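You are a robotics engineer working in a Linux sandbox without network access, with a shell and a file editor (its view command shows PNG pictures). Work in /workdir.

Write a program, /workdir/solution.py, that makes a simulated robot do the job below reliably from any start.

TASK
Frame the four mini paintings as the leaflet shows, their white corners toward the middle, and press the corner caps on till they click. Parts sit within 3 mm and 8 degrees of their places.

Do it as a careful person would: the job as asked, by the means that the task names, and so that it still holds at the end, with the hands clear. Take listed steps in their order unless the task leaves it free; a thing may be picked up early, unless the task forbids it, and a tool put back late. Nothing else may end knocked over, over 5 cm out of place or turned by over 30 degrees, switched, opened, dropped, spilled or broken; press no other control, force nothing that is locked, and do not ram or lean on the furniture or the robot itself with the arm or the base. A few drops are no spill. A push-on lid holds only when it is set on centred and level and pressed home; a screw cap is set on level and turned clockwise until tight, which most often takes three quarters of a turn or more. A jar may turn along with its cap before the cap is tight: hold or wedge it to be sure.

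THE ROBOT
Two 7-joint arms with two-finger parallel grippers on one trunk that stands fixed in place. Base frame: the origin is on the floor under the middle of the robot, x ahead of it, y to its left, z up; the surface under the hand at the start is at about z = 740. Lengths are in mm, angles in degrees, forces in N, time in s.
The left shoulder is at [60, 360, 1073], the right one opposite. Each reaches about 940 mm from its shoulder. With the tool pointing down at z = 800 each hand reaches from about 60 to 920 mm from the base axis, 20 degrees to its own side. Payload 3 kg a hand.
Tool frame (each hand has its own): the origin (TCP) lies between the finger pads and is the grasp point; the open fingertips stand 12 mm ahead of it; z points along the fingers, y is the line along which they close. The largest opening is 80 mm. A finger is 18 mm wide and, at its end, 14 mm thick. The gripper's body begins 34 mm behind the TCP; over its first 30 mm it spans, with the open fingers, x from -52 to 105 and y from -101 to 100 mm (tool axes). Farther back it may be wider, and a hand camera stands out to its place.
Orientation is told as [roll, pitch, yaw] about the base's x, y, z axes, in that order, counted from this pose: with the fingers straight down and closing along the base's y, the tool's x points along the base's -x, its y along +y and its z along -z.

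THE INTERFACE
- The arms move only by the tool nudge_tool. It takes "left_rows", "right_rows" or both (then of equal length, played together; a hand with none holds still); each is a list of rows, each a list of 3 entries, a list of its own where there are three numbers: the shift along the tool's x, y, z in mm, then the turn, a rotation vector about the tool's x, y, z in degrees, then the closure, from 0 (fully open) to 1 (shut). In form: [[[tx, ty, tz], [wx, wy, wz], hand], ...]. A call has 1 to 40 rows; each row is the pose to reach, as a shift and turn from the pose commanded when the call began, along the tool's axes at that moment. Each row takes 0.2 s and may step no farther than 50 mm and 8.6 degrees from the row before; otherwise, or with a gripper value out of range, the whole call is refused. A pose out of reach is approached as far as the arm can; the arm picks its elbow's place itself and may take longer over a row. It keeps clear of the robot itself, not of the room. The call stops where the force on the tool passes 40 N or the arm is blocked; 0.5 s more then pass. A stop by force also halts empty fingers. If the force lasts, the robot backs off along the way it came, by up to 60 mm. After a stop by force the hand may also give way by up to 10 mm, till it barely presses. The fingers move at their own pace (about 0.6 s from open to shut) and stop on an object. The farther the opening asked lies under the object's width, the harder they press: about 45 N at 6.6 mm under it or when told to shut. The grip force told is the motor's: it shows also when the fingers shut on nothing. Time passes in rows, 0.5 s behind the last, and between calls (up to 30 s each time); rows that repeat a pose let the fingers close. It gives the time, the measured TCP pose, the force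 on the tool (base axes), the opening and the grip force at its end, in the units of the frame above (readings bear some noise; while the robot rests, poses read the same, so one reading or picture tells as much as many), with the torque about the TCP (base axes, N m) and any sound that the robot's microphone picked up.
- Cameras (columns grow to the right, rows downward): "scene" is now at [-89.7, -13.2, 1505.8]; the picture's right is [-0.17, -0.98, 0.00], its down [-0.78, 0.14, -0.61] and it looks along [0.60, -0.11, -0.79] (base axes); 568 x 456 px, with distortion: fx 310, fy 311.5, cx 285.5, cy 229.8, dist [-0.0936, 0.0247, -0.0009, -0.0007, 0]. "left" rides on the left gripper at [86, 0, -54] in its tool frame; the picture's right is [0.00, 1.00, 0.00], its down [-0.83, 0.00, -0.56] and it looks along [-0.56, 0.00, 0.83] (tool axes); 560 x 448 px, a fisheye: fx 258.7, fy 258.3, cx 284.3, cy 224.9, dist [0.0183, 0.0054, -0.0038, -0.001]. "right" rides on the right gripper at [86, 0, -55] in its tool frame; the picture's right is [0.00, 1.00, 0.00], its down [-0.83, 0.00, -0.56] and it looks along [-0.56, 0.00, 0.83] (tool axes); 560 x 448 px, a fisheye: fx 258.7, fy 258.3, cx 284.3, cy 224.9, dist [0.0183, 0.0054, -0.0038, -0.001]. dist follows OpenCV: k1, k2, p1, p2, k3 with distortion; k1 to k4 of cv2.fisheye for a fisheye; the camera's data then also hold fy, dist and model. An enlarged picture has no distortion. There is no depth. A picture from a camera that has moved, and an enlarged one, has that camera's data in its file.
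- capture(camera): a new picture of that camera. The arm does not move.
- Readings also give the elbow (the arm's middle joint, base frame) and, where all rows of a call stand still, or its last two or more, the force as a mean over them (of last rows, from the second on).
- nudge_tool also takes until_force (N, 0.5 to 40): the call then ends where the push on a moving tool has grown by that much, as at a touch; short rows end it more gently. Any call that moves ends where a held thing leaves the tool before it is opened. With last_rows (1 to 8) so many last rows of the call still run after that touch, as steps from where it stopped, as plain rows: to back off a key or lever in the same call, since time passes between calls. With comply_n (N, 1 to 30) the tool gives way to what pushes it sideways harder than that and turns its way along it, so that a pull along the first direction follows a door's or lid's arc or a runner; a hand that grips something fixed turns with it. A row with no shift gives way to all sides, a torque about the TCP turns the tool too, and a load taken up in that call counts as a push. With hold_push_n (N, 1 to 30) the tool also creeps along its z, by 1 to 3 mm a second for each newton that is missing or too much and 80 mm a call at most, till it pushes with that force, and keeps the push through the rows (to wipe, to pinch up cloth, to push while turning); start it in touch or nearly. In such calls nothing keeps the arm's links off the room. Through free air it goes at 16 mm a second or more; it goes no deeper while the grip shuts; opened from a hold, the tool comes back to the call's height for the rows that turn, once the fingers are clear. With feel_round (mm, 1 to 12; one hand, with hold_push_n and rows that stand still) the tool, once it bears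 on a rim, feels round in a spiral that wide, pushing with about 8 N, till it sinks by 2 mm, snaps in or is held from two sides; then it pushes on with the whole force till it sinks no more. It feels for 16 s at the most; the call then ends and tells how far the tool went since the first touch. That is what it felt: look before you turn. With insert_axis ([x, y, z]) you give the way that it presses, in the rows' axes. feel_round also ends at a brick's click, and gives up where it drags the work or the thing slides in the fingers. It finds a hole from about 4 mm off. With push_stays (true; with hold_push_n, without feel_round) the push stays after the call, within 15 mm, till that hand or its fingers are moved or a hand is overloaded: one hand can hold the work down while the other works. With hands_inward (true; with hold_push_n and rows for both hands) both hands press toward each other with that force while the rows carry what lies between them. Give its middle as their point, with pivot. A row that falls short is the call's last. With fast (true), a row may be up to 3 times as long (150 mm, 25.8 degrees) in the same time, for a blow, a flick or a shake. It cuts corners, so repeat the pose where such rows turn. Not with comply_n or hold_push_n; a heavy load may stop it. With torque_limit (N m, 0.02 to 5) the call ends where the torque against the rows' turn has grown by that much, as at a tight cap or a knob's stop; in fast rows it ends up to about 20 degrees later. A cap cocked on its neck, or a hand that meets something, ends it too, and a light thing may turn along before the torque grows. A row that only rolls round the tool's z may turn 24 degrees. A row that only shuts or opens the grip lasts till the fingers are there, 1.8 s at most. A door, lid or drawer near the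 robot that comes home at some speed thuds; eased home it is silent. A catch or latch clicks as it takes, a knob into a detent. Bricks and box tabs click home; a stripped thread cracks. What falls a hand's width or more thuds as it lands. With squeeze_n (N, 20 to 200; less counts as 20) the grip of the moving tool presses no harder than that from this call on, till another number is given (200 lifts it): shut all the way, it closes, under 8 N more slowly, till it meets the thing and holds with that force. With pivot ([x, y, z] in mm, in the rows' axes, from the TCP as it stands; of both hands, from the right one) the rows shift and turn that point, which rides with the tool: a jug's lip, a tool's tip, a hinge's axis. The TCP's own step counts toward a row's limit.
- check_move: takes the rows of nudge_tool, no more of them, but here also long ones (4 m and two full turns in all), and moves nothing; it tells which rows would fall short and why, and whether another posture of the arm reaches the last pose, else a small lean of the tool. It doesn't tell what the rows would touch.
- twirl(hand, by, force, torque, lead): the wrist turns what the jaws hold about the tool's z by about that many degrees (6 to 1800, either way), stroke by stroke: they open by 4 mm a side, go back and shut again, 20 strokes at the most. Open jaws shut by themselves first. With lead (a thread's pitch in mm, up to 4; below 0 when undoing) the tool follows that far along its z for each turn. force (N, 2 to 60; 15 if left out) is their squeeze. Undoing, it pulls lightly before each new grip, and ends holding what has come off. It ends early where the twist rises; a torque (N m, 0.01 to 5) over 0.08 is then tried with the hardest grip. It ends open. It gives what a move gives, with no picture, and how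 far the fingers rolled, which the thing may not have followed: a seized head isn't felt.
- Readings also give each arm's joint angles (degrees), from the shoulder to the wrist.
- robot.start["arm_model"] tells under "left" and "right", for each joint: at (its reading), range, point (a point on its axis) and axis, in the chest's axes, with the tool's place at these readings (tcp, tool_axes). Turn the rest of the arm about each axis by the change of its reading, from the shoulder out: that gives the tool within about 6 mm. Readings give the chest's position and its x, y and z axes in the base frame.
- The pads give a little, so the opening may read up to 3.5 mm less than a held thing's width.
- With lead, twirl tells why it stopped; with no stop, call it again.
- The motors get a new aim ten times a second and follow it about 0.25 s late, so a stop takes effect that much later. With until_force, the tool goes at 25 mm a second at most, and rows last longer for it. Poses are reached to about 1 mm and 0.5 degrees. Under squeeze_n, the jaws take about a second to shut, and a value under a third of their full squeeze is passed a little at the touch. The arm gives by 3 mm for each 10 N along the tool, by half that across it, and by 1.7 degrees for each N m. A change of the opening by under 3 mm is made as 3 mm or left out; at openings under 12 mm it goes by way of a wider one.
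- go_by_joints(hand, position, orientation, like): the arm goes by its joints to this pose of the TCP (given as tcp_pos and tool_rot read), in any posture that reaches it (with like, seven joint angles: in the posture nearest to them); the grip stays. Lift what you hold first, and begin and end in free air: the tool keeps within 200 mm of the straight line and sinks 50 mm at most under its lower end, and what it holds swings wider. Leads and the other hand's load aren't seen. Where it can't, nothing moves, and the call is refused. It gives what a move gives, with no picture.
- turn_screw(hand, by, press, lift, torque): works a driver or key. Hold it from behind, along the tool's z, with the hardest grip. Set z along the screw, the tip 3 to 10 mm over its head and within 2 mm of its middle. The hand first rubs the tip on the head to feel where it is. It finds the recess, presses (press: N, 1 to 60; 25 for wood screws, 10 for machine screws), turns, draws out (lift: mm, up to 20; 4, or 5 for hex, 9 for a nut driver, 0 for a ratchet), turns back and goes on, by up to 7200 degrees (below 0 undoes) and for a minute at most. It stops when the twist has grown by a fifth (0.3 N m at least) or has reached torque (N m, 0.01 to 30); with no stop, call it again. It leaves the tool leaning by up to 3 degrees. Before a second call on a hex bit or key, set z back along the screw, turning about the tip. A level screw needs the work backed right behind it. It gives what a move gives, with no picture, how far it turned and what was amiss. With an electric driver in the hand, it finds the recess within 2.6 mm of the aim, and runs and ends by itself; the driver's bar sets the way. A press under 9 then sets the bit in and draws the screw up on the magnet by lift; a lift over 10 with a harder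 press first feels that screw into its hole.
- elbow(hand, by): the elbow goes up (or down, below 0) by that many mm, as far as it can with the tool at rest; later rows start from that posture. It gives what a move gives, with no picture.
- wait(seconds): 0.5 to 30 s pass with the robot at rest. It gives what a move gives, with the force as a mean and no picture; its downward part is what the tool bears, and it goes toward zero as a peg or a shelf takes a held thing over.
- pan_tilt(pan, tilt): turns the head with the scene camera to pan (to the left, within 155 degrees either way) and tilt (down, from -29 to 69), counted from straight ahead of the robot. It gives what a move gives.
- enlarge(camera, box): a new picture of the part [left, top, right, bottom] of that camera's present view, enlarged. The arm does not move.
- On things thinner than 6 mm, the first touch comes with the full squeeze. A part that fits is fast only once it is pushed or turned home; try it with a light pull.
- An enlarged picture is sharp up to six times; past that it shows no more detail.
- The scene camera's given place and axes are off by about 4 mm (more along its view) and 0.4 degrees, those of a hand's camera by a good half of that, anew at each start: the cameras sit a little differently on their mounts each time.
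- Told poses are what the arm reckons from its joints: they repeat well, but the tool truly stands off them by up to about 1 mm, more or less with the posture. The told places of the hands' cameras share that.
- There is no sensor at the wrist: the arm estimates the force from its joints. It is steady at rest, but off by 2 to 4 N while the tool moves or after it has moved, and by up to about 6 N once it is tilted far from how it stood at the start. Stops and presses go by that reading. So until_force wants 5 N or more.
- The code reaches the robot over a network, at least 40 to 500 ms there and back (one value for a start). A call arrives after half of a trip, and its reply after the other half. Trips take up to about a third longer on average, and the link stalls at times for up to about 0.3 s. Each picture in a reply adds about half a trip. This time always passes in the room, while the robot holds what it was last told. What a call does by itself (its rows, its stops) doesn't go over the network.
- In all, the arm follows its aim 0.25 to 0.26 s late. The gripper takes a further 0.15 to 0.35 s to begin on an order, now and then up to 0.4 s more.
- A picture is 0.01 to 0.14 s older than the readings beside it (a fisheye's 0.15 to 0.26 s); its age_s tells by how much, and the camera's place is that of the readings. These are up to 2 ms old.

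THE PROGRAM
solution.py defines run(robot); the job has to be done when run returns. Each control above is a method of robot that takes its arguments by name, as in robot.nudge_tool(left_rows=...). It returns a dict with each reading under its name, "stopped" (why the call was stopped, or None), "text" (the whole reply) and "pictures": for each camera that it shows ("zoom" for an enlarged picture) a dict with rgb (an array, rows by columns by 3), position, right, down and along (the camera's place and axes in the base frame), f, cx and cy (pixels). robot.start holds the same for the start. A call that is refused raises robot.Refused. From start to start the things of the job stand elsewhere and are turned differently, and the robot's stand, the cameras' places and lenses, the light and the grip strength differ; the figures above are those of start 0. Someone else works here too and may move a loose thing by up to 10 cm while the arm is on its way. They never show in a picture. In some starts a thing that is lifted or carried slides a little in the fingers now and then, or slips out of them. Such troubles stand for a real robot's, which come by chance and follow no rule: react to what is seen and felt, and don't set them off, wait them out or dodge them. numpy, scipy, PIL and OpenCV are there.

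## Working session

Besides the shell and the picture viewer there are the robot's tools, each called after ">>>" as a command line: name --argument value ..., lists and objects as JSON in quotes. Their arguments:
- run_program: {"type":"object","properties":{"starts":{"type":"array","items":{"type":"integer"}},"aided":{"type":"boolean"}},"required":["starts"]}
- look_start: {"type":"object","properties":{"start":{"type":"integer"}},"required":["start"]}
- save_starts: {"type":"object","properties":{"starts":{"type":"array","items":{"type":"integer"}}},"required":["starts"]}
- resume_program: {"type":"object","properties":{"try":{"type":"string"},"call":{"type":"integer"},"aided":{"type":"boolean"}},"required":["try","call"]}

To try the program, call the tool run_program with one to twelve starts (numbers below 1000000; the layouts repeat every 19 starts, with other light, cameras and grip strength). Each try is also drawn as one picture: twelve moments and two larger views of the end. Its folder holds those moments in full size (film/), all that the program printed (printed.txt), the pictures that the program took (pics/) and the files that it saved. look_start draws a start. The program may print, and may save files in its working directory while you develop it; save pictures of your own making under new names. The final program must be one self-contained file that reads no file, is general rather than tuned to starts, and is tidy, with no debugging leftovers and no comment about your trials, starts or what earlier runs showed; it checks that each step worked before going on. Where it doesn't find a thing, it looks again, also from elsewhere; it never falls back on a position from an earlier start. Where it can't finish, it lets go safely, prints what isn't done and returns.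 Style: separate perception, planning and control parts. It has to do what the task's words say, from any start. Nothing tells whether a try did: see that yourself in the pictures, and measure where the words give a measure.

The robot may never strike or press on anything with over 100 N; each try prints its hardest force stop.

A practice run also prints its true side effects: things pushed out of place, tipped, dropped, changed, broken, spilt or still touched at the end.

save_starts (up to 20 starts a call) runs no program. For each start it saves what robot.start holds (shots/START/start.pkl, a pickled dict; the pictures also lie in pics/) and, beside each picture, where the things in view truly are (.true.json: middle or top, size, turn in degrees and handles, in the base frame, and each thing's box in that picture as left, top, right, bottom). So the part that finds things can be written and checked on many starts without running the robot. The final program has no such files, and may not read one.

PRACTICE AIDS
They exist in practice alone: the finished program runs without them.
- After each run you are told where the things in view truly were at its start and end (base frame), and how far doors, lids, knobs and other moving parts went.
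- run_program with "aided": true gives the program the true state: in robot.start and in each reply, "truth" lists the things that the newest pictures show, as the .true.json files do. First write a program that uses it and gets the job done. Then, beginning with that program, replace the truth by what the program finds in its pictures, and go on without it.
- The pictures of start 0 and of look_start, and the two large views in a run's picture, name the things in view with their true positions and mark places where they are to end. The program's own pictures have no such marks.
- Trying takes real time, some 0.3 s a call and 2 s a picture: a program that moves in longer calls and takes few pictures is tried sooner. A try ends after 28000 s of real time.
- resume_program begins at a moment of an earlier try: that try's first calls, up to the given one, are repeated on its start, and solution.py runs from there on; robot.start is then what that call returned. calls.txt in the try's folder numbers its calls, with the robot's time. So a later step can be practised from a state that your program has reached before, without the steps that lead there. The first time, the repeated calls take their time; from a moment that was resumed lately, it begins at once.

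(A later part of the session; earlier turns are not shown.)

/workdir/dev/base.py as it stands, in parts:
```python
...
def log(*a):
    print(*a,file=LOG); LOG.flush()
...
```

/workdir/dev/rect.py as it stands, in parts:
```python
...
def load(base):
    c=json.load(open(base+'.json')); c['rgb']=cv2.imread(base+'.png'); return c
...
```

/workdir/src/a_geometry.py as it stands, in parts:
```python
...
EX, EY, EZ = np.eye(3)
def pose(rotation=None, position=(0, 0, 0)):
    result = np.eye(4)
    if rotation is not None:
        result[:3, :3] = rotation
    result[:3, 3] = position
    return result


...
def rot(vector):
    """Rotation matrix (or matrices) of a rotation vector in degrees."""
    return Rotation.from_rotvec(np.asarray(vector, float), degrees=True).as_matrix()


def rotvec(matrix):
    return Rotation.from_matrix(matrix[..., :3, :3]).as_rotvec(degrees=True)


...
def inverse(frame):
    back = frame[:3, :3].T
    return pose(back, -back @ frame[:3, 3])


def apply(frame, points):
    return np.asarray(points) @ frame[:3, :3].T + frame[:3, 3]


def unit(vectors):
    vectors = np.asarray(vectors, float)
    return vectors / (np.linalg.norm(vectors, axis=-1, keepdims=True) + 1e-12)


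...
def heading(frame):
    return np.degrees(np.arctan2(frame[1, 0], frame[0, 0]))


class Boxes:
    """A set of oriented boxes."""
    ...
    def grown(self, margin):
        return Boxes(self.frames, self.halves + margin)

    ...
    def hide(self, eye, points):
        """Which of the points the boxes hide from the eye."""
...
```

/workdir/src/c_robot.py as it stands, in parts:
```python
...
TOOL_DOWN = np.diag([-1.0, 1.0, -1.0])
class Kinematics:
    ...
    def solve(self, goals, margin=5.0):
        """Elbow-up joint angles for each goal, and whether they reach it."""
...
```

```bash
cd /workdir; cat > src/d_picture.py <<'EOF'


# ======================================================================================
# Perception: pictures, and fitting outlines to their edges
# ======================================================================================

class Picture:
    """A picture with its camera. mount corrects the camera's told pose; blinds are boxes that ride along with it."""

    def __init__(self, shot, mount=np.eye(4), blinds=Boxes()):
        told = np.column_stack([shot['right'], shot['down'], shot['along']])
        self.frame = pose(Rotation.from_matrix(told).as_matrix(), shot['position']) @ mount
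        self.eye = self.frame[:3, 3]
        self.rgb = shot['rgb'].astype(np.float32)
        self.size = np.array(self.rgb.shape[1::-1])
        self.focal = np.array([shot['f'], shot.get('fy', shot['f'])])
        self.centre = np.array([shot['cx'], shot['cy']])
        self.model, self.dist = shot.get('model'), shot.get('dist')
        self.blinds = blinds
        self.grey = np.ones(3)
        self._blurred = {}

    def project(self, points):
        """The pixel of each point, and whether it lies in the picture."""
        local = (np.asarray(points) - self.eye) @ self.frame[:3, :3]
        x, y, z = local[..., 0], local[..., 1], local[..., 2]
        if self.model == 'fisheye':
            radius = np.hypot(x, y) + 1e-9
            angle = np.arctan2(radius, z)
            scale = angle * np.polyval([*self.dist[::-1], 1.0], angle * angle) / radius
            u, v, ahead = x * scale, y * scale, angle < 1.05
        else:
            ahead = z > 0.3 * np.hypot(x, y)
            z = np.maximum(z, 1.0)
            u, v = x / z, y / z
            if self.model:
                k1, k2, p1, p2, k3 = self.dist
                r2 = np.minimum(u * u + v * v, 4.0)
                scale = 1 + r2 * (k1 + r2 * (k2 + r2 * k3))
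                u, v = (u * scale + 2 * p1 * u * v + p2 * (r2 + 2 * u * u),
                        v * scale + p1 * (r2 + 2 * v * v) + 2 * p2 * u * v)
        pixels = np.stack([u, v], axis=-1) * self.focal + self.centre
        return pixels, ahead & np.all((pixels > 3) & (pixels < self.size - 4), axis=-1)

    def shows(self, points, *occluders):
        seen = self.project(points)[1]
        for boxes in (self.blinds, *occluders):
            seen &= ~boxes.hide(self.eye, points)
        return seen

    def sample(self, pixels, blur=0.6):
        """The colours at an array of pixels."""
        if blur not in self._blurred:
            self._blurred[blur] = cv2.GaussianBlur(self.rgb, (0, 0), blur)
        flat = np.asarray(pixels, np.float32).reshape(-1, 2)
        padded = np.resize(flat, (len(flat) // 1024 + 1, 1024, 2))
        colours = cv2.remap(self._blurred[blur], padded, None, cv2.INTER_LINEAR, borderMode=cv2.BORDER_REPLICATE)
        return colours.reshape(-1, 3)[:len(flat)].reshape(*np.shape(pixels)[:-1], 3)

    def colours(self, points, blur=0.6):
        """The colours at points in the room, balanced so that the work board is (1, 1, 1)."""
        return self.sample(self.project(points)[0], blur) / self.grey


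class Shape:
    """What shows of a thing: sharp edges, turned surfaces, and the solids that hide them."""

    def __init__(self, solids=Boxes()):
        self.solids = solids
        self.points, self.tangents = np.empty((2, 0, 3))
        self.normals = np.empty((0, 2, 3))
        self.weights = np.empty(0)
        self.turned = np.empty((0, 6))

    def add(self, points, tangents, first, second, weight):
        points, tangents, first, second = np.broadcast_arrays(points, tangents, first, second)
        self.points = np.vstack([self.points, points])
        self.tangents = np.vstack([self.tangents, tangents])
        self.normals = np.vstack([self.normals, np.stack([first, second], axis=1)])
        self.weights = np.append(self.weights, np.full(len(points), weight))

    def line(self, start, end, first, second=None, step=3.0, weight=1.0):
        """An edge between the faces with the normals first and second."""
        start, end = np.array(start, float), np.array(end, float)
        count = max(2, round(np.linalg.norm(end - start) / step))
        points = start + ((np.arange(count) + 0.5) / count)[:, None] * (end - start)
        self.add(points, unit(end - start), first, first if second is None else second, weight)

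    def box(self, span, step=3.0, weight=1.0, skip=()):
        """The edges of a box, but for those of the faces (axis, side) in skip."""
        span = np.reshape(span, (3, 2))
        for along in range(3):
            a, b = (along + 1) % 3, (along + 2) % 3
            for i, j in itertools.product((0, 1), repeat=2):
                if (a, i) not in skip and (b, j) not in skip:
                    ends = np.zeros((2, 3))
                    ends[:, along], ends[:, a], ends[:, b] = span[along], span[a, i], span[b, j]
                    self.line(*ends, np.eye(3)[a] * (2 * i - 1), np.eye(3)[b] * (2 * j - 1), step, weight)

    def circle(self, centre, radius, facing, rim=False, count=10, weight=1.0):
        """A hole's mouth, or the rim of a cylinder, on a face whose normal is facing * z."""
        angles = np.linspace(0, 2 * np.pi, count, endpoint=False)
        out = np.column_stack([np.cos(angles), np.sin(angles), np.zeros(count)])
        self.add(centre + radius * out, np.cross(EZ, out), facing * EZ, out if rim else facing * EZ, weight)

    def lathe(self, x, y, radii, heights, slopes=0.0):
        """A surface turned about an upright axis; slopes are the angles of its normals above the level."""
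        rows = np.column_stack(np.broadcast_arrays(x, y, radii, heights, np.cos(np.radians(slopes)),
                                                   np.sin(np.radians(slopes))))
        self.turned = np.vstack([self.turned, rows])

    def outline(self, eye):
        """The points, tangents and weights of the edges that face an eye (in the shape's own frame)."""
        facing = np.einsum('nkj,nj->nk', self.normals, unit(eye - self.points)).max(1) > 0.08
        found = [(self.points[facing], self.tangents[facing], self.weights[facing])]
        x, y, radius, z, outward, upward = self.turned.T
        cosine = (radius - upward * (eye[2] - z) / outward) / (np.hypot(eye[0] - x, eye[1] - y) + 1e-6)
        for side in (-1, 1):
            angle = np.arctan2(eye[1] - y, eye[0] - x) + side * np.arccos(np.clip(cosine, -1, 1))
            points = np.column_stack([x + radius * np.cos(angle), y + radius * np.sin(angle), z])
            normals = np.column_stack([outward * np.cos(angle), outward * np.sin(angle), upward])
            real = np.abs(cosine) < 1
            found.append((points[real], unit(np.cross(normals, eye - points))[real], np.ones(real.sum())))
        points, tangents, weights = map(np.concatenate, zip(*found))
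        clear = ~self.solids.grown(-0.6).hide(eye, points)
        return points[clear], tangents[clear], weights[clear]


class Match:
    """The visible edge points of a placed shape, each with the picture's edge found within reach (mm) of it."""

    FAINT = 0.022

    def __init__(self, shape, frame, picture, occluders, reach):
        local, tangents, weights = shape.outline(apply(inverse(frame), picture.eye))
        seen = picture.shows(apply(frame, local), occluders)
        self.picture, self.local, self.weights = picture, local[seen], weights[seen]
        points, tangents = apply(frame, self.local), tangents[seen] @ frame[:3, :3].T
        pixels = picture.project(points)[0]
        along = picture.project(points + tangents)[0] - pixels
        self.across = unit(along)[:, ::-1] * (1, -1)
        sideways = picture.project(points + unit(np.cross(tangents, points - picture.eye)))[0] - pixels
        self.scale = np.abs(np.sum(sideways * self.across, axis=1)) + 1e-6
        self.pixels = self.found = pixels
        self.strength = np.zeros(len(points))
        if len(points):
            self._search(unit(along), max(2.0, reach * np.median(self.scale)))

    def _search(self, along, reach):
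        step = 1 if reach < 14 else 2 if reach < 28 else 4
        offsets = np.arange(-(reach // step) - 2, reach // step + 3) * step
        line = self.pixels[:, None] + offsets[:, None] * self.across[:, None]
        length = max(1.5 * step, min(4.0, 0.5 * np.median(self.scale)))
        before, middle, after = (self.picture.sample(line + k * length * along[:, None], 0.6 * step)
                                 for k in (-1, 0, 1))
        mean = (before + middle + after) / 3
        slope = np.linalg.norm(mean[:, 2:] - mean[:, :-2], axis=2) / 2
        slant = np.linalg.norm(after - before, axis=2)[:, 1:-1] / (2 * length / step)
        contrast = np.maximum(slope - 1.2 * slant, 0) / (np.linalg.norm(mean[:, 1:-1], axis=2) + 30)
        left, peak, right = slope[:, :-2], slope[:, 1:-1], slope[:, 2:]
        strength = np.where((peak >= left) & (peak > right), contrast[:, 1:-1], 0)
        strength = strength ** 2 / (strength ** 2 + self.FAINT ** 2)
        pick = np.arange(len(line)), np.argmax(strength * np.exp(-1.2 * (offsets[2:-2] / reach) ** 2), axis=1)
        fine = (left - right)[pick] / np.minimum(2 * (left - 2 * peak + right)[pick], -1e-6)
        self.found = self.pixels + (offsets[2:-2][pick[1]] + step * np.clip(fine, -0.5, 0.5))[:, None] * self.across
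        self.strength = strength[pick]

    def misses(self, frame):
        """How far (mm) each point lies off its edge when the shape is at frame."""
        pixels = self.picture.project(apply(frame, self.local))[0]
        return np.sum((pixels - self.found) * self.across, axis=1) / self.scale

    def agreement(self, frame):
        """For each point, from 0 to 1, how well an edge bears it out."""
        return self.strength * np.exp(-0.5 * (self.misses(frame) / (0.3 + 0.6 / self.scale)) ** 2)


def fit_terms(terms, spread, reaches):
    """Least squares for parameters that are zero give or take spread.

    Each term is (shape, picture, occluders, place), where place(parameters) is the shape's pose.
    """
    spread = np.asarray(spread, float)
    values = np.zeros(len(spread))
    probes = np.diag(np.full(len(spread), 0.02))
    for reach in reaches:
        matches = [Match(shape, place(values), picture, occluders, reach) for shape, picture, occluders, place in terms]

        def misses(at):
            return np.concatenate([match.misses(term[3](at)) for match, term in zip(matches, terms)])

        noise = np.concatenate([0.15 + 0.5 / match.scale for match in matches])
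        trust = np.concatenate([match.strength * match.weights for match in matches]) / noise ** 2
        origin, base = values, misses(values)
        slopes = np.column_stack([(misses(values + probe) - base) / 0.02 for probe in probes])
        for softness in (1.0, 0.6, 0.4, 0.3):
            residual = base + slopes @ (values - origin)
            weight = 0.25 * trust / (1 + (residual / np.maximum(softness * reach, noise)) ** 2) ** 2
            normal = slopes.T @ (slopes * weight[:, None]) + np.diag(spread ** -2)
            values = values - np.linalg.solve(normal, slopes.T @ (weight * residual) + values / spread ** 2)
    return values


def nudged(frame, values, basis=np.eye(3)):
    """The pose shifted and turned about its own origin by six values along the axes of basis."""
    return pose(rot(basis @ values[3:6]) @ frame[:3, :3], frame[:3, 3] + basis @ values[:3])


def fit(shape, frame, pictures, spread, reaches, occluders=Boxes(), basis=np.eye(3)):
    """The pose near frame at which the shape's edges lie on those in the pictures."""
    terms = [(shape, picture, occluders, lambda values: nudged(frame, values, basis)) for picture in pictures]
    return nudged(frame, fit_terms(terms, spread, reaches), basis)


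def support(shape, frame, pictures, occluders=Boxes()):
    """The share of the shape's visible edges that the pictures bear out, and how much of them is visible."""
    matches = [Match(shape, frame, picture, occluders, 1.0) for picture in pictures]
    amount = sum(match.weights.sum() for match in matches)
    return sum(match.weights @ match.agreement(frame) for match in matches) / (amount + 3), amount
EOF
cat > dev/find0.py <<'EOF'
TABLE_Z=740.
def find_board_roughly(picture):
    step=5.0
    xs,ys=np.arange(150,1000,step),np.arange(-750,750,step)
    grid=np.stack(np.broadcast_arrays(xs[:,None],ys[None],TABLE_Z+20),axis=-1)
    colour=np.log(picture.colours(grid)+4)
    warmth,light=colour[...,0]-colour[...,2],colour.mean(2)
    offsets=np.arange(-430,431,step)
    best=(-1,None)
    for yaw in range(-60,61,4):
        c,s=np.cos(np.radians(yaw)),np.sin(np.radians(yaw))
        x,y=offsets[:,None]*c+offsets*s,offsets*c-offsets[:,None]*s
        def within(a,b,x0=0): return (np.abs(x-x0)<a)&(np.abs(y)<b)
        def mean(image,mask): return cv2.filter2D(image.astype(np.float32),-1,(mask/mask.sum()).astype(np.float32))
        board=within(160,360)&~within(105,125,15)
        dark=mean(light,within(135,155,15)&~within(105,125,15))-mean(light,within(90,110,15))
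        cool=mean(warmth,within(190,390)&~within(165,365))-mean(warmth,board)
        score=np.maximum(dark,0)*np.maximum(cool,0)
        i,j=np.unravel_index(np.argmax(score),score.shape)
        if score[i,j]>best[0]: best=(score[i,j],pose(rot(EZ*yaw),(xs[i],ys[j],TABLE_Z+18)))
    return best
EOF
cat > dev/t_find.py <<'EOF'
import pickle,time
for f in ['src/a_geometry.py','src/d_picture.py','dev/find0.py']: exec(open(f).read())
for s in range(19):
    st=pickle.load(open(f'shots/{s}/start.pkl','rb'))
    t=time.time(); sc,T=find_board_roughly(Picture(st['pictures']['scene']))
    print(s,round(float(sc),2),T[:3,3],heading(T).round(),round(time.time()-t,1),[(c,p['f'],p['cx'],p['rgb'].shape[:2],p['rgb'].mean().round()) for c,p in st['pictures'].items() if c!='right'])
EOF
python3 dev/t_find.py | sed 's/np.float64//g'
```

```text
0 0.21 [485. -85. 758.] 0.0 0.4 [('scene', 310.0, 285.5, (456, 568), (95.0)), ('left', 258.7, 284.3, (448, 560), (91.0))]
1 0.37 [480.  70. 758.] 0.0 0.4 [('scene', 270.9, 285.5, (456, 568), (86.0)), ('left', 258.7, 284.3, (448, 560), (82.0))]
2 0.28 [440.  25. 758.] 0.0 0.4 [('scene', 299.1, 285.5, (456, 568), (88.0)), ('left', 258.7, 284.3, (448, 560), (137.0))]
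3 0.34 [470. -80. 758.] 0.0 0.4 [('scene', 268.1, 285.5, (456, 568), (109.0)), ('left', 258.7, 284.3, (448, 560), (106.0))]
4 0.29 [430. -25. 758.] 0.0 0.4 [('scene', 269.4, 285.5, (456, 568), (75.0)), ('left', 258.7, 284.3, (448, 560), (77.0))]
5 0.28 [590.  70. 758.] 0.0 0.4 [('scene', 320.7, 285.5, (456, 568), (88.0)), ('left', 258.7, 284.3, (448, 560), (80.0))]
6 0.24 [675. -35. 758.] 0.0 0.4 [('scene', 293.7, 285.5, (456, 568), (100.0)), ('left', 258.7, 284.3, (448, 560), (86.0))]
7 0.32 [475.  15. 758.] 0.0 0.4 [('scene', 246.9, 285.5, (456, 568), (80.0)), ('left', 258.7, 284.3, (448, 560), (82.0))]
8 0.32 [430.  65. 758.] 0.0 0.4 [('scene', 258.2, 285.5, (456, 568), (87.0)), ('left', 258.7, 284.3, (448, 560), (70.0))]
9 0.3 [435.  70. 758.] 0.0 0.4 [('scene', 245.7, 285.5, (456, 568), (82.0)), ('left', 258.7, 284.3, (448, 560), (91.0))]
10 0.36 [480. -25. 758.] 0.0 0.4 [('scene', 311.2, 285.5, (456, 568), (80.0)), ('left', 258.7, 284.3, (448, 560), (79.0))]
11 0.3 [470.  70. 758.] 0.0 0.4 [('scene', 311.8, 285.5, (456, 568), (105.0)), ('left', 258.7, 284.3, (448, 560), (104.0))]
12 0.28 [435. -35. 758.] 0.0 0.4 [('scene', 242.0, 285.5, (456, 568), (77.0)), ('left', 258.7, 284.3, (448, 560), (93.0))]
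13 0.29 [530. 120. 758.] 0.0 0.4 [('scene', 295.1, 285.5, (456, 568), (86.0)), ('left', 258.7, 284.3, (448, 560), (86.0))]
14 0.29 [425. 120. 758.] 0.0 0.4 [('scene', 247.3, 285.5, (456, 568), (96.0)), ('left', 258.7, 284.3, (448, 560), (106.0))]
15 0.32 [480. 125. 758.] 0.0 0.4 [('scene', 251.9, 285.5, (456, 568), (82.0)), ('left', 258.7, 284.3, (448, 560), (69.0))]
16 0.31 [545.  15. 758.] 0.0 0.4 [('scene', 299.5, 285.5, (456, 568), (84.0)), ('left', 258.7, 284.3, (448, 560), (92.0))]
17 0.29 [430.  65. 758.] 0.0 0.4 [('scene', 247.9, 285.5, (456, 568), (103.0)), ('left', 258.7, 284.3, (448, 560), (88.0))]
18 0.29 [675. -25. 758.] 0.0 0.4 [('scene', 234.9, 285.5, (456, 568), (92.0)), ('left', 258.7, 284.3, (448, 560), (84.0))]
```

```bash
cd /workdir; cat > dev/drv.py <<'EOF'
import pickle,time
LOG=open('log.txt','w')
def log(*a):
    print(*a,file=LOG); LOG.flush()
class Drv:
    def __init__(s,robot):
        s.r=robot; s.o=robot.start; s.g={'left':0,'right':0}; s.shots={}
    def T(s,k): return pose(Rotation.from_euler('xyz',s.o[k+'_tool_rot'],degrees=True).as_matrix()@TOOL_DOWN,s.o[k+'_tcp_pos'])
    def brief(s,k,tag=''):
        o=s.o
        log(tag,k,o['clock'],o[k+'_tcp_pos'],o[k+'_tool_rot'],'F',o[k+'_contact_force'],'gap',o[k+'_finger_gap'],o[k+'_finger_force'],'q',o[k+'_joint angles'],o['stopped'],[l for l in o['text'].split('\n') if not l.startswith(('left','right','chest','head','clock'))])
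    def rows(s,goals,step=45,hold=1):
        rel={k:inverse(s.T(k))@G for k,G in goals.items()}
        n=int(max(max(1,np.ceil(np.linalg.norm(D[:3,3])/step),np.ceil(np.linalg.norm(rotvec(D))/8.3)) for D in rel.values()))
        return {k+'_rows':[[list(D[:3,3]*min(1,(i+1)/n)),list(rotvec(D)*min(1,(i+1)/n)),s.g[k]] for i in range(n+hold)] for k,D in rel.items()}
    def go(s,goals,step=45,hold=1,**kw):
        t=time.time(); s.o=s.r.nudge_tool(**s.rows(goals,step,hold),**kw)
        for k in goals: s.brief(k,'go %s %.1fs'%(goals[k][:3,3].round(1),time.time()-t))
        return s.o
    def grip(s,k,gap,n=2,**kw):
        s.g[k]=1-gap/80; s.o=s.r.nudge_tool(**{k+'_rows':[[[0,0,0],[0,0,0],s.g[k]]]*n},**kw); s.brief(k,'grip')
    def snap(s,name,cam,box=None):
        o=s.r.capture(camera=cam) if box is None else s.r.enlarge(camera=cam,box=[int(b) for b in box])
        p=dict(o['pictures'][cam if box is None else 'zoom']); p['read']={k:v for k,v in o.items() if k not in ('pictures','text')}; p['cam']=cam
        s.shots[name]=p; return p
    def zoom(s,name,cam,P,rad):
        raw=dict(s.r.start['pictures'][cam]); pic=Picture(raw)
        if cam!='scene':
            T0=pose(Rotation.from_euler('xyz',s.r.start[cam+'_tool_rot'],degrees=True).as_matrix()@TOOL_DOWN,s.r.start[cam+'_tcp_pos'])
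            P=apply(T0@inverse(s.T(cam)),P)
        uv=pic.project(np.array(P,float))[0]; h=max(25,pic.focal[0]*rad/np.linalg.norm(P-pic.eye))
        return s.snap(name,cam,[max(0,uv[0]-h),max(0,uv[1]-h),min(pic.size[0],uv[0]+h),min(pic.size[1],uv[1]+h)])
    def save(s): pickle.dump(s.shots,open('shots.pkl','wb'))
def down(x,y,z,yaw=0,pitch=0): return pose(rot(EZ*yaw)@TOOL_DOWN@rot(EY*pitch),(x,y,z))
EOF
cat > dev/e3.py <<'EOF'
def run(robot):
    d=Drv(robot); log(time.time())
    M=find_board_roughly(Picture(robot.start['pictures']['scene']))[1]
    d.go({'left':M@down(-44,190,246),'right':M@down(-44,-190,246)},hold=2)
    for k in ('left','right'):
        d.snap('v1_'+k,k)
        d.snap('f0_'+k,k,[125,280,215,370]); d.snap('f1_'+k,k,[360,280,450,370])
        d.zoom('p1_'+k,k,apply(M,[15,0,6]),150)
    d.go({'left':M@down(110,240,246,-90),'right':M@down(110,-240,246,90)},hold=2)
    for k in ('left','right'):
        d.snap('v2_'+k,k)
        d.zoom('p2_'+k,k,apply(M,[15,0,6]),150)
    d.snap('scene','scene')
    d.zoom('leaf','scene',apply(M,[325,0,110]),270)
    d.save(); log(time.time())
EOF
cat src/a_geometry.py src/c_robot.py src/d_picture.py dev/find0.py dev/drv.py dev/e3.py > solution.py
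```

```text
(no output)
```

>>> run_program --starts '[0,1,2,3,4,5,6,7,8,9]' --aided true

```text
start 0: the program ran to its end; ended at 14 s after 16 calls; force stops 0; side effects: none; picture: runs/004_start0/film.png
truly, at the start (base frame, mm): spacer block middle [438.0, 110.0, 768.0], turned -87.0 degrees; teal mini painting middle [607.0, -267.0, 766.0], turned -24.0 degrees; spacer block middle [342.0, -362.0, 768.0], turned -161.0 degrees; pink mini painting middle [600.0, 110.0, 766.0], turned 90.0 degrees; spacer block middle [375.0, 83.0, 768.0], turned 149.0 degrees; blue mini painting middle [496.0, -461.0, 757.0], turned 179.0 degrees; spacer block middle [356.0, -295.0, 768.0], turned -42.0 degrees; gold mini painting middle [515.0, 110.0, 766.0], turned -90.0 degrees; long rail middle [485.0, 190.0, 770.0], turned 0.0 degrees; short rail middle [485.0, -350.0, 770.0], turned 0.0 degrees; long rail middle [485.0, 245.0, 770.0], turned 0.0 degrees; short rail middle [485.0, -405.0, 770.0], turned 0.0 degrees; corner cap middle [457.0, 287.0, 747.0], turned -4.0 degrees; corner cap middle [653.0, -149.0, 747.0], turned -91.0 degrees; corner cap middle [329.0, -193.0, 765.0], turned 81.0 degrees; corner cap middle [330.0, -61.0, 765.0], turned -80.0 degrees
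truly, at the end (base frame, mm): spacer block middle [438.0, 110.0, 768.0], turned -87.0 degrees; teal mini painting middle [607.0, -267.0, 766.0], turned -24.0 degrees; spacer block middle [342.0, -362.0, 768.0], turned -161.0 degrees; pink mini painting middle [600.0, 110.0, 766.0], turned 90.0 degrees; spacer block middle [375.0, 83.0, 768.0], turned 149.0 degrees; blue mini painting middle [496.0, -461.0, 757.0], turned 179.0 degrees; spacer block middle [356.0, -295.0, 768.0], turned -42.0 degrees; gold mini painting middle [515.0, 110.0, 766.0], turned -90.0 degrees; long rail middle [485.0, 190.0, 770.0], turned 0.0 degrees; short rail middle [485.0, -350.0, 770.0], turned 0.0 degrees; long rail middle [485.0, 245.0, 770.0], turned 0.0 degrees; short rail middle [485.0, -405.0, 770.0], turned 0.0 degrees; corner cap middle [457.0, 287.0, 747.0], turned -4.0 degrees; corner cap middle [653.0, -149.0, 747.0], turned -91.0 degrees; corner cap middle [329.0, -193.0, 765.0], turned 81.0 degrees; corner cap middle [330.0, -61.0, 765.0], turned -80.0 degrees

start 1: the program ran to its end; ended at 9 s after 16 calls; force stops 0; side effects: none; picture: runs/004_start1/film.png
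truly, at the start (base frame, mm): spacer block middle [562.0, 420.0, 768.0], turned 76.0 degrees; teal mini painting middle [515.0, -120.0, 766.0], turned 90.0 degrees; spacer block middle [438.0, -120.0, 768.0], turned -94.0 degrees; pink mini painting middle [600.0, 260.0, 766.0], turned 90.0 degrees; spacer block middle [333.0, 269.0, 768.0], turned -92.0 degrees; blue mini painting middle [600.0, -120.0, 766.0], turned -90.0 degrees; spacer block middle [370.0, -120.0, 768.0], turned -85.0 degrees; gold mini painting middle [515.0, 260.0, 766.0], turned -90.0 degrees; long rail middle [485.0, 340.0, 770.0], turned 0.0 degrees; short rail middle [485.0, -200.0, 770.0], turned 0.0 degrees; long rail middle [393.0, 440.0, 768.0], turned -33.0 degrees; short rail middle [509.0, -321.0, 749.0], turned -11.0 degrees; corner cap middle [335.0, 335.0, 765.0], turned 90.0 degrees; corner cap middle [327.0, -220.0, 765.0], turned -108.0 degrees; corner cap middle [374.0, -59.0, 765.0], turned -125.0 degrees; corner cap middle [326.0, -33.0, 765.0], turned -64.0 degrees
truly, at the end (base frame, mm): spacer block middle [562.0, 420.0, 768.0], turned 76.0 degrees; teal mini painting middle [515.0, -120.0, 766.0], turned 90.0 degrees; spacer block middle [438.0, -120.0, 768.0], turned -94.0 degrees; pink mini painting middle [600.0, 260.0, 766.0], turned 90.0 degrees; spacer block middle [333.0, 269.0, 768.0], turned -92.0 degrees; blue mini painting middle [600.0, -120.0, 766.0], turned -90.0 degrees; spacer block middle [370.0, -120.0, 768.0], turned -85.0 degrees; gold mini painting middle [515.0, 260.0, 766.0], turned -90.0 degrees; long rail middle [485.0, 340.0, 770.0], turned 0.0 degrees; short rail middle [485.0, -200.0, 770.0], turned 0.0 degrees; long rail middle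 [393.0, 440.0, 768.0], turned -33.0 degrees; short rail middle [509.0, -321.0, 749.0], turned -11.0 degrees; corner cap middle [335.0, 335.0, 765.0], turned 90.0 degrees; corner cap middle [327.0, -220.0, 765.0], turned -108.0 degrees; corner cap middle [374.0, -59.0, 765.0], turned -125.0 degrees; corner cap middle [326.0, -33.0, 765.0], turned -64.0 degrees

start 2: the program ran to its end; ended at 13 s after 16 calls; force stops 0; side effects: none; picture: runs/004_start2/film.png
truly, at the start (base frame, mm): spacer block middle [309.0, 46.0, 768.0], turned 37.0 degrees; teal mini painting middle [419.0, -156.0, 766.0], turned 143.0 degrees; spacer block middle [576.0, -247.0, 768.0], turned 39.0 degrees; pink mini painting middle [550.0, 210.0, 766.0], turned 90.0 degrees; spacer block middle [264.0, 162.0, 763.0], turned 115.0 degrees; blue mini painting middle [550.0, -170.0, 766.0], turned -90.0 degrees; spacer block middle [324.0, -324.0, 768.0], turned 91.0 degrees; gold mini painting middle [472.0, 202.0, 766.0], turned 77.0 degrees; long rail middle [435.0, 290.0, 770.0], turned 0.0 degrees; short rail middle [400.0, -243.0, 770.0], turned -8.0 degrees; long rail middle [564.0, 346.0, 770.0], turned 175.0 degrees; short rail middle [481.0, -355.0, 765.0], turned 157.0 degrees; corner cap middle [412.0, 248.0, 765.0], turned -57.0 degrees; corner cap middle [254.0, -28.0, 747.0], turned -9.0 degrees; corner cap middle [336.0, -48.0, 765.0], turned 178.0 degrees; corner cap middle [318.0, -149.0, 765.0], turned 26.0 degrees
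truly, at the end (base frame, mm): spacer block middle [309.0, 46.0, 768.0], turned 37.0 degrees; teal mini painting middle [419.0, -156.0, 766.0], turned 143.0 degrees; spacer block middle [576.0, -247.0, 768.0], turned 39.0 degrees; pink mini painting middle [550.0, 210.0, 766.0], turned 90.0 degrees; spacer block middle [264.0, 162.0, 763.0], turned 115.0 degrees; blue mini painting middle [550.0, -170.0, 766.0], turned -90.0 degrees; spacer block middle [324.0, -324.0, 768.0], turned 91.0 degrees; gold mini painting middle [472.0, 202.0, 766.0], turned 77.0 degrees; long rail middle [435.0, 290.0, 770.0], turned 0.0 degrees; short rail middle [400.0, -243.0, 770.0], turned -8.0 degrees; long rail middle [564.0, 346.0, 770.0], turned 175.0 degrees; short rail middle [481.0, -355.0, 765.0], turned 157.0 degrees; corner cap middle [412.0, 248.0, 765.0], turned -57.0 degrees; corner cap middle [254.0, -28.0, 747.0], turned -9.0 degrees; corner cap middle [336.0, -48.0, 765.0], turned 178.0 degrees; corner cap middle [318.0, -149.0, 765.0], turned 26.0 degrees

start 3: the program ran to its end; ended at 10 s after 16 calls; force stops 0; side effects: none; picture: runs/004_start3/film.png
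truly, at the start (base frame, mm): spacer block middle [342.0, 48.0, 768.0], turned -153.0 degrees; teal mini painting middle [498.0, -257.0, 766.0], turned 150.0 degrees; spacer block middle [385.0, -344.0, 768.0], turned -170.0 degrees; pink mini painting middle [612.0, 107.0, 766.0], turned -143.0 degrees; spacer block middle [317.0, 129.0, 764.0], turned -60.0 degrees; blue mini painting middle [600.0, -270.0, 766.0], turned -90.0 degrees; spacer block middle [588.0, -430.0, 768.0], turned -173.0 degrees; gold mini painting middle [485.0, 107.0, 766.0], turned 93.0 degrees; long rail middle [485.0, 190.0, 770.0], turned 0.0 degrees; short rail middle [588.0, -348.0, 770.0], turned 174.0 degrees; long rail middle [406.0, 301.0, 752.0], turned 174.0 degrees; short rail middle [390.0, -421.0, 770.0], turned 13.0 degrees; corner cap middle [305.0, -316.0, 747.0], turned 65.0 degrees; corner cap middle [426.0, -216.0, 765.0], turned -170.0 degrees; corner cap middle [688.0, -8.0, 747.0], turned -78.0 degrees; corner cap middle [641.0, -159.0, 765.0], turned 149.0 degrees
truly, at the end (base frame, mm): spacer block middle [342.0, 48.0, 768.0], turned -153.0 degrees; teal mini painting middle [498.0, -257.0, 766.0], turned 150.0 degrees; spacer block middle [385.0, -344.0, 768.0], turned -170.0 degrees; pink mini painting middle [612.0, 107.0, 766.0], turned -143.0 degrees; spacer block middle [317.0, 129.0, 764.0], turned -60.0 degrees; blue mini painting middle [600.0, -270.0, 766.0], turned -90.0 degrees; spacer block middle [588.0, -430.0, 768.0], turned -173.0 degrees; gold mini painting middle [485.0, 107.0, 766.0], turned 93.0 degrees; long rail middle [485.0, 190.0, 770.0], turned 0.0 degrees; short rail middle [588.0, -348.0, 770.0], turned 174.0 degrees; long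 rail middle [406.0, 301.0, 752.0], turned 174.0 degrees; short rail middle [390.0, -421.0, 770.0], turned 13.0 degrees; corner cap middle [305.0, -316.0, 747.0], turned 65.0 degrees; corner cap middle [426.0, -216.0, 765.0], turned -170.0 degrees; corner cap middle [688.0, -8.0, 747.0], turned -78.0 degrees; corner cap middle [641.0, -159.0, 765.0], turned 149.0 degrees

start 4: the program ran to its end; ended at 12 s after 16 calls; force stops 0; side effects: none; picture: runs/004_start4/film.png
truly, at the start (base frame, mm): spacer block middle [382.0, 178.0, 768.0], turned -51.0 degrees; teal mini painting middle [459.0, -237.0, 766.0], turned -87.0 degrees; spacer block middle [366.0, -247.0, 768.0], turned -112.0 degrees; pink mini painting middle [550.0, 160.0, 766.0], turned 90.0 degrees; spacer block middle [287.0, 157.0, 768.0], turned -7.0 degrees; blue mini painting middle [550.0, -220.0, 766.0], turned -90.0 degrees; spacer block middle [290.0, -213.0, 768.0], turned 52.0 degrees; gold mini painting middle [460.0, 139.0, 766.0], turned 93.0 degrees; long rail middle [435.0, 240.0, 770.0], turned 0.0 degrees; short rail middle [435.0, -300.0, 770.0], turned 0.0 degrees; long rail middle [494.0, 282.0, 770.0], turned 4.0 degrees; short rail middle [374.0, -366.0, 770.0], turned 168.0 degrees; corner cap middle [306.0, 28.0, 765.0], turned -143.0 degrees; corner cap middle [614.0, -138.0, 747.0], turned 153.0 degrees; corner cap middle [295.0, 102.0, 765.0], turned 147.0 degrees; corner cap middle [312.0, -140.0, 765.0], turned -109.0 degrees
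truly, at the end (base frame, mm): spacer block middle [382.0, 178.0, 768.0], turned -51.0 degrees; teal mini painting middle [459.0, -237.0, 766.0], turned -87.0 degrees; spacer block middle [366.0, -247.0, 768.0], turned -112.0 degrees; pink mini painting middle [550.0, 160.0, 766.0], turned 90.0 degrees; spacer block middle [287.0, 157.0, 768.0], turned -7.0 degrees; blue mini painting middle [550.0, -220.0, 766.0], turned -90.0 degrees; spacer block middle [290.0, -213.0, 768.0], turned 52.0 degrees; gold mini painting middle [460.0, 139.0, 766.0], turned 93.0 degrees; long rail middle [435.0, 240.0, 770.0], turned 0.0 degrees; short rail middle [435.0, -300.0, 770.0], turned 0.0 degrees; long rail middle [494.0, 282.0, 770.0], turned 4.0 degrees; short rail middle [374.0, -366.0, 770.0], turned 168.0 degrees; corner cap middle [306.0, 28.0, 765.0], turned -143.0 degrees; corner cap middle [614.0, -138.0, 747.0], turned 153.0 degrees; corner cap middle [295.0, 102.0, 765.0], turned 147.0 degrees; corner cap middle [312.0, -140.0, 765.0], turned -109.0 degrees

start 5: the program ran to its end; ended at 9 s after 16 calls; force stops 0; side effects: none; picture: runs/004_start5/film.png
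truly, at the start (base frame, mm): spacer block middle [550.0, 249.0, 768.0], turned 5.0 degrees; teal mini painting middle [526.0, -307.0, 761.0], turned 54.0 degrees; spacer block middle [449.0, -184.0, 768.0], turned 172.0 degrees; pink mini painting middle [711.0, 266.0, 766.0], turned -105.0 degrees; spacer block middle [427.0, 291.0, 768.0], turned 32.0 degrees; blue mini painting middle [719.0, -123.0, 766.0], turned 4.0 degrees; spacer block middle [717.0, -221.0, 768.0], turned -119.0 degrees; gold mini painting middle [615.0, 260.0, 766.0], turned -90.0 degrees; long rail middle [585.0, 340.0, 770.0], turned 0.0 degrees; short rail middle [585.0, -200.0, 770.0], turned 0.0 degrees; long rail middle [583.0, 444.0, 766.0], turned 21.0 degrees; short rail middle [683.0, -322.0, 749.0], turned -176.0 degrees; corner cap middle [475.0, 145.0, 765.0], turned 100.0 degrees; corner cap middle [741.0, 158.0, 765.0], turned 75.0 degrees; corner cap middle [416.0, -62.0, 747.0], turned -23.0 degrees; corner cap middle [441.0, -97.0, 765.0], turned 52.0 degrees
truly, at the end (base frame, mm): spacer block middle [550.0, 249.0, 768.0], turned 5.0 degrees; teal mini painting middle [526.0, -307.0, 761.0], turned 54.0 degrees; spacer block middle [449.0, -184.0, 768.0], turned 172.0 degrees; pink mini painting middle [711.0, 266.0, 766.0], turned -105.0 degrees; spacer block middle [427.0, 291.0, 768.0], turned 32.0 degrees; blue mini painting middle [719.0, -123.0, 766.0], turned 4.0 degrees; spacer block middle [717.0, -221.0, 768.0], turned -119.0 degrees; gold mini painting middle [615.0, 260.0, 766.0], turned -90.0 degrees; long rail middle [585.0, 340.0, 770.0], turned 0.0 degrees; short rail middle [585.0, -200.0, 770.0], turned 0.0 degrees; long rail middle [583.0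, 444.0, 766.0], turned 21.0 degrees; short rail middle [683.0, -322.0, 749.0], turned -176.0 degrees; corner cap middle [475.0, 145.0, 765.0], turned 100.0 degrees; corner cap middle [741.0, 158.0, 765.0], turned 75.0 degrees; corner cap middle [416.0, -62.0, 747.0], turned -23.0 degrees; corner cap middle [441.0, -97.0, 765.0], turned 52.0 degrees

start 6: the program ran to its end; ended at 8 s after 16 calls; force stops 0; side effects: none; picture: runs/004_start6/film.png
truly, at the start (base frame, mm): spacer block middle [631.0, 141.0, 768.0], turned 154.0 degrees; teal mini painting middle [715.0, -220.0, 766.0], turned 90.0 degrees; spacer block middle [753.0, -373.0, 768.0], turned -85.0 degrees; pink mini painting middle [800.0, 160.0, 766.0], turned 90.0 degrees; spacer block middle [545.0, -112.0, 768.0], turned -49.0 degrees; blue mini painting middle [808.0, -277.0, 766.0], turned 104.0 degrees; spacer block middle [549.0, -200.0, 768.0], turned -90.0 degrees; gold mini painting middle [715.0, 160.0, 766.0], turned -90.0 degrees; long rail middle [685.0, 240.0, 770.0], turned 0.0 degrees; short rail middle [602.0, -287.0, 770.0], turned -4.0 degrees; long rail middle [685.0, 295.0, 770.0], turned 0.0 degrees; short rail middle [614.0, -407.0, 766.0], turned -44.0 degrees; corner cap middle [539.0, 239.0, 765.0], turned 176.0 degrees; corner cap middle [563.0, 86.0, 765.0], turned 155.0 degrees; corner cap middle [518.0, -55.0, 747.0], turned -89.0 degrees; corner cap middle [514.0, 64.0, 747.0], turned 148.0 degrees
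truly, at the end (base frame, mm): spacer block middle [631.0, 141.0, 768.0], turned 154.0 degrees; teal mini painting middle [715.0, -220.0, 766.0], turned 90.0 degrees; spacer block middle [753.0, -373.0, 768.0], turned -85.0 degrees; pink mini painting middle [800.0, 160.0, 766.0], turned 90.0 degrees; spacer block middle [545.0, -112.0, 768.0], turned -49.0 degrees; blue mini painting middle [808.0, -277.0, 766.0], turned 104.0 degrees; spacer block middle [549.0, -200.0, 768.0], turned -90.0 degrees; gold mini painting middle [715.0, 160.0, 766.0], turned -90.0 degrees; long rail middle [685.0, 240.0, 770.0], turned 0.0 degrees; short rail middle [602.0, -287.0, 770.0], turned -4.0 degrees; long rail middle [685.0, 295.0, 770.0], turned 0.0 degrees; short rail middle [614.0, -407.0, 766.0], turned -44.0 degrees; corner cap middle [539.0, 239.0, 765.0], turned 176.0 degrees; corner cap middle [563.0, 86.0, 765.0], turned 155.0 degrees; corner cap middle [514.0, 64.0, 747.0], turned 148.0 degrees; floater frame leaflet middle [997.0, 73.0, 873.0], turned -101.0 degrees

start 7: the program ran to its end; ended at 8 s after 16 calls; force stops 0; side effects: none; picture: runs/004_start7/film.png
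truly, at the start (base frame, mm): spacer block middle [438.0, 210.0, 768.0], turned -87.0 degrees; teal mini painting middle [515.0, -170.0, 766.0], turned 90.0 degrees; spacer block middle [561.0, -314.0, 768.0], turned 11.0 degrees; pink mini painting middle [634.0, 231.0, 766.0], turned -83.0 degrees; spacer block middle [552.0, 242.0, 768.0], turned -1.0 degrees; blue mini painting middle [618.0, -164.0, 766.0], turned -94.0 degrees; spacer block middle [370.0, -170.0, 768.0], turned -85.0 degrees; gold mini painting middle [350.0, 113.0, 766.0], turned -166.0 degrees; long rail middle [485.0, 290.0, 770.0], turned 0.0 degrees; short rail middle [457.0, -239.0, 770.0], turned 179.0 degrees; long rail middle [469.0, 378.0, 770.0], turned -174.0 degrees; short rail middle [422.0, -365.0, 749.0], turned 10.0 degrees; corner cap middle [386.0, -9.0, 765.0], turned 95.0 degrees; corner cap middle [359.0, 251.0, 765.0], turned -69.0 degrees; corner cap middle [417.0, -122.0, 765.0], turned 167.0 degrees; corner cap middle [314.0, -223.0, 747.0], turned 92.0 degrees
truly, at the end (base frame, mm): spacer block middle [438.0, 210.0, 768.0], turned -87.0 degrees; teal mini painting middle [515.0, -170.0, 766.0], turned 90.0 degrees; spacer block middle [561.0, -314.0, 768.0], turned 11.0 degrees; pink mini painting middle [634.0, 231.0, 766.0], turned -83.0 degrees; spacer block middle [552.0, 242.0, 768.0], turned -1.0 degrees; blue mini painting middle [618.0, -164.0, 766.0], turned -94.0 degrees; spacer block middle [370.0, -170.0, 768.0], turned -85.0 degrees; gold mini painting middle [350.0, 113.0, 766.0], turned -166.0 degrees; long rail middle [485.0, 290.0, 770.0], turned 0.0 degrees; short rail middle [457.0, -239.0, 770.0], turned 179.0 degrees; long rail middle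 [469.0, 378.0, 770.0], turned -174.0 degrees; short rail middle [422.0, -365.0, 749.0], turned 10.0 degrees; corner cap middle [386.0, -9.0, 765.0], turned 95.0 degrees; corner cap middle [359.0, 251.0, 765.0], turned -69.0 degrees; corner cap middle [417.0, -122.0, 765.0], turned 167.0 degrees; corner cap middle [314.0, -223.0, 747.0], turned 92.0 degrees

start 8: the program ran to its end; ended at 8 s after 16 calls; force stops 0; side effects: none; picture: runs/004_start8/film.png
truly, at the start (base frame, mm): spacer block middle [360.0, 277.0, 768.0], turned 104.0 degrees; teal mini painting middle [465.0, -120.0, 766.0], turned 90.0 degrees; spacer block middle [388.0, -120.0, 768.0], turned -94.0 degrees; pink mini painting middle [557.0, 244.0, 766.0], turned 89.0 degrees; spacer block middle [280.0, 257.0, 768.0], turned 117.0 degrees; blue mini painting middle [550.0, -120.0, 766.0], turned -90.0 degrees; spacer block middle [320.0, -120.0, 768.0], turned -85.0 degrees; gold mini painting middle [465.0, 260.0, 766.0], turned -90.0 degrees; long rail middle [435.0, 340.0, 770.0], turned 0.0 degrees; short rail middle [418.0, -306.0, 749.0], turned -178.0 degrees; long rail middle [509.0, 447.0, 767.0], turned -40.0 degrees; short rail middle [440.0, -225.0, 770.0], turned -164.0 degrees; corner cap middle [603.0, 171.0, 747.0], turned 88.0 degrees; corner cap middle [319.0, 86.0, 765.0], turned -9.0 degrees; corner cap middle [307.0, 190.0, 765.0], turned 16.0 degrees; corner cap middle [290.0, -207.0, 765.0], turned 77.0 degrees
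truly, at the end (base frame, mm): spacer block middle [360.0, 277.0, 768.0], turned 104.0 degrees; teal mini painting middle [465.0, -120.0, 766.0], turned 90.0 degrees; spacer block middle [388.0, -120.0, 768.0], turned -94.0 degrees; pink mini painting middle [557.0, 244.0, 766.0], turned 89.0 degrees; spacer block middle [280.0, 257.0, 768.0], turned 117.0 degrees; blue mini painting middle [550.0, -120.0, 766.0], turned -90.0 degrees; spacer block middle [320.0, -120.0, 768.0], turned -85.0 degrees; gold mini painting middle [465.0, 260.0, 766.0], turned -90.0 degrees; long rail middle [435.0, 340.0, 770.0], turned 0.0 degrees; short rail middle [418.0, -306.0, 749.0], turned -178.0 degrees; long rail middle [509.0, 447.0, 767.0], turned -40.0 degrees; short rail middle [440.0, -225.0, 770.0], turned -164.0 degrees; corner cap middle [603.0, 171.0, 747.0], turned 88.0 degrees; corner cap middle [319.0, 86.0, 765.0], turned -9.0 degrees; corner cap middle [307.0, 190.0, 765.0], turned 16.0 degrees; corner cap middle [290.0, -207.0, 765.0], turned 77.0 degrees

start 9: the program ran to its end; ended at 17 s after 16 calls; force stops 0; side effects: none; picture: runs/004_start9/film.png
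truly, at the start (base frame, mm): spacer block middle [293.0, -27.0, 768.0], turned 15.0 degrees; teal mini painting middle [465.0, -120.0, 766.0], turned 90.0 degrees; spacer block middle [382.0, -313.0, 757.0], turned -11.0 degrees; pink mini painting middle [557.0, 275.0, 766.0], turned -134.0 degrees; spacer block middle [267.0, 303.0, 765.0], turned -50.0 degrees; blue mini painting middle [550.0, -120.0, 766.0], turned -90.0 degrees; spacer block middle [294.0, -205.0, 768.0], turned -167.0 degrees; gold mini painting middle [445.0, 245.0, 766.0], turned -93.0 degrees; long rail middle [435.0, 340.0, 770.0], turned 0.0 degrees; short rail middle [435.0, -200.0, 770.0], turned 0.0 degrees; long rail middle [435.0, 395.0, 770.0], turned 0.0 degrees; short rail middle [435.0, -255.0, 770.0], turned 0.0 degrees; corner cap middle [607.0, 125.0, 747.0], turned -100.0 degrees; corner cap middle [311.0, 188.0, 765.0], turned -83.0 degrees; corner cap middle [332.0, 45.0, 765.0], turned 139.0 degrees; corner cap middle [330.0, 280.0, 765.0], turned 4.0 degrees
truly, at the end (base frame, mm): spacer block middle [293.0, -27.0, 768.0], turned 15.0 degrees; teal mini painting middle [465.0, -120.0, 766.0], turned 90.0 degrees; spacer block middle [382.0, -313.0, 757.0], turned -11.0 degrees; pink mini painting middle [557.0, 275.0, 766.0], turned -134.0 degrees; spacer block middle [267.0, 303.0, 765.0], turned -50.0 degrees; blue mini painting middle [550.0, -120.0, 766.0], turned -90.0 degrees; spacer block middle [294.0, -205.0, 768.0], turned -167.0 degrees; gold mini painting middle [445.0, 245.0, 766.0], turned -93.0 degrees; long rail middle [435.0, 340.0, 770.0], turned 0.0 degrees; short rail middle [435.0, -200.0, 770.0], turned 0.0 degrees; long rail middle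 [435.0, 395.0, 770.0], turned 0.0 degrees; short rail middle [435.0, -255.0, 770.0], turned 0.0 degrees; corner cap middle [607.0, 125.0, 747.0], turned -100.0 degrees; corner cap middle [311.0, 188.0, 765.0], turned -83.0 degrees; corner cap middle [332.0, 45.0, 765.0], turned 139.0 degrees; corner cap middle [330.0, 280.0, 765.0], turned 4.0 degrees
```

```bash
cd /workdir; for s in 0 1 2 3 4 5 6 7 8 9; do echo $(head -1 runs/004_start$s/log.txt | cut -c7-12) $(tail -1 runs/004_start$s/log.txt| cut -c7-12); done; cut -c1-200 runs/004_start6/log.txt; python3 - <<'EOF'
import pickle,cv2,numpy as np
def g(im): return (255*(im[...,::-1]/255.)**0.75).astype(np.uint8)
S=[pickle.load(open(f'/workdir/runs/004_start{s}/shots.pkl','rb')) for s in range(10)]
r=lambda im,n=448: cv2.resize(im,(int(n*im.shape[1]/im.shape[0]),n))
cv2.imwrite('/workdir/v/a.png',np.vstack([np.hstack([g(S[s][k]['rgb']) for k in ks]) for s,ks in ((1,('v1_left','v1_right','v2_left')),(9,('v1_left','v1_right','v2_right')))]+[np.hstack([g(S[1][k]['rgb']) for k in ('f0_left','f1_left','p1_left')])]))
cv2.imwrite('/workdir/v/b.png',np.vstack([np.hstack([r(g(S[s]['leaf']['rgb']),290) for s in range(a,a+5)]) for a in (0,5)]))
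EOF
```

```text
3429.5 3454.9
3395.7 3422.7
3395.2 3425.9
3429.2 3452.5
3452.6 3474.3
3430.0 3452.3
3396.0 3424.5
3429.1 3451.0
3395.7 3423.2
3453.3 3477.5
1798273396.0270228
go [ 631.  155. 1004.] 2.2s left 2.4 [631.3, 154.6, 1003.9] [0.0, 0.1, -0.1] F [0.9, -1.3, -0.5] gap 80.0 0.0 q [12.7, 14.0, 7.5, 110.5, -2.2, 55.7, 21.2] None []
go [ 631. -225. 1004.] 2.2s right 2.4 [630.9, -225.2, 1003.9] [0.0, 0.0, 0.1] F [1.3, -0.4, 0.4] gap 80.0 0.0 q [13.0, 10.5, 0.3, 115.2, 0.0, 54.2, 13.2] None []
go [ 785.  205. 1004.] 3.3s left 7.0 [784.4, 205.6, 1004.3] [-0.1, 0.1, -89.9] F [0.3, -0.6, -0.5] gap 80.0 0.0 q [1.1, 40.3, 16.2, 70.5, -11.1, 70.7, -72.6] None []
go [ 785. -275. 1004.] 3.3s right 7.0 [784.9, -275.4, 1004.2] [0.1, -0.1, 90.1] F [-0.8, -1.3, 0.3] gap 80.0 0.1 q [-0.2, 37.0, 9.5, 75.0, -6.1, 68.5, -80.4] None []
1798273424.5446746
```

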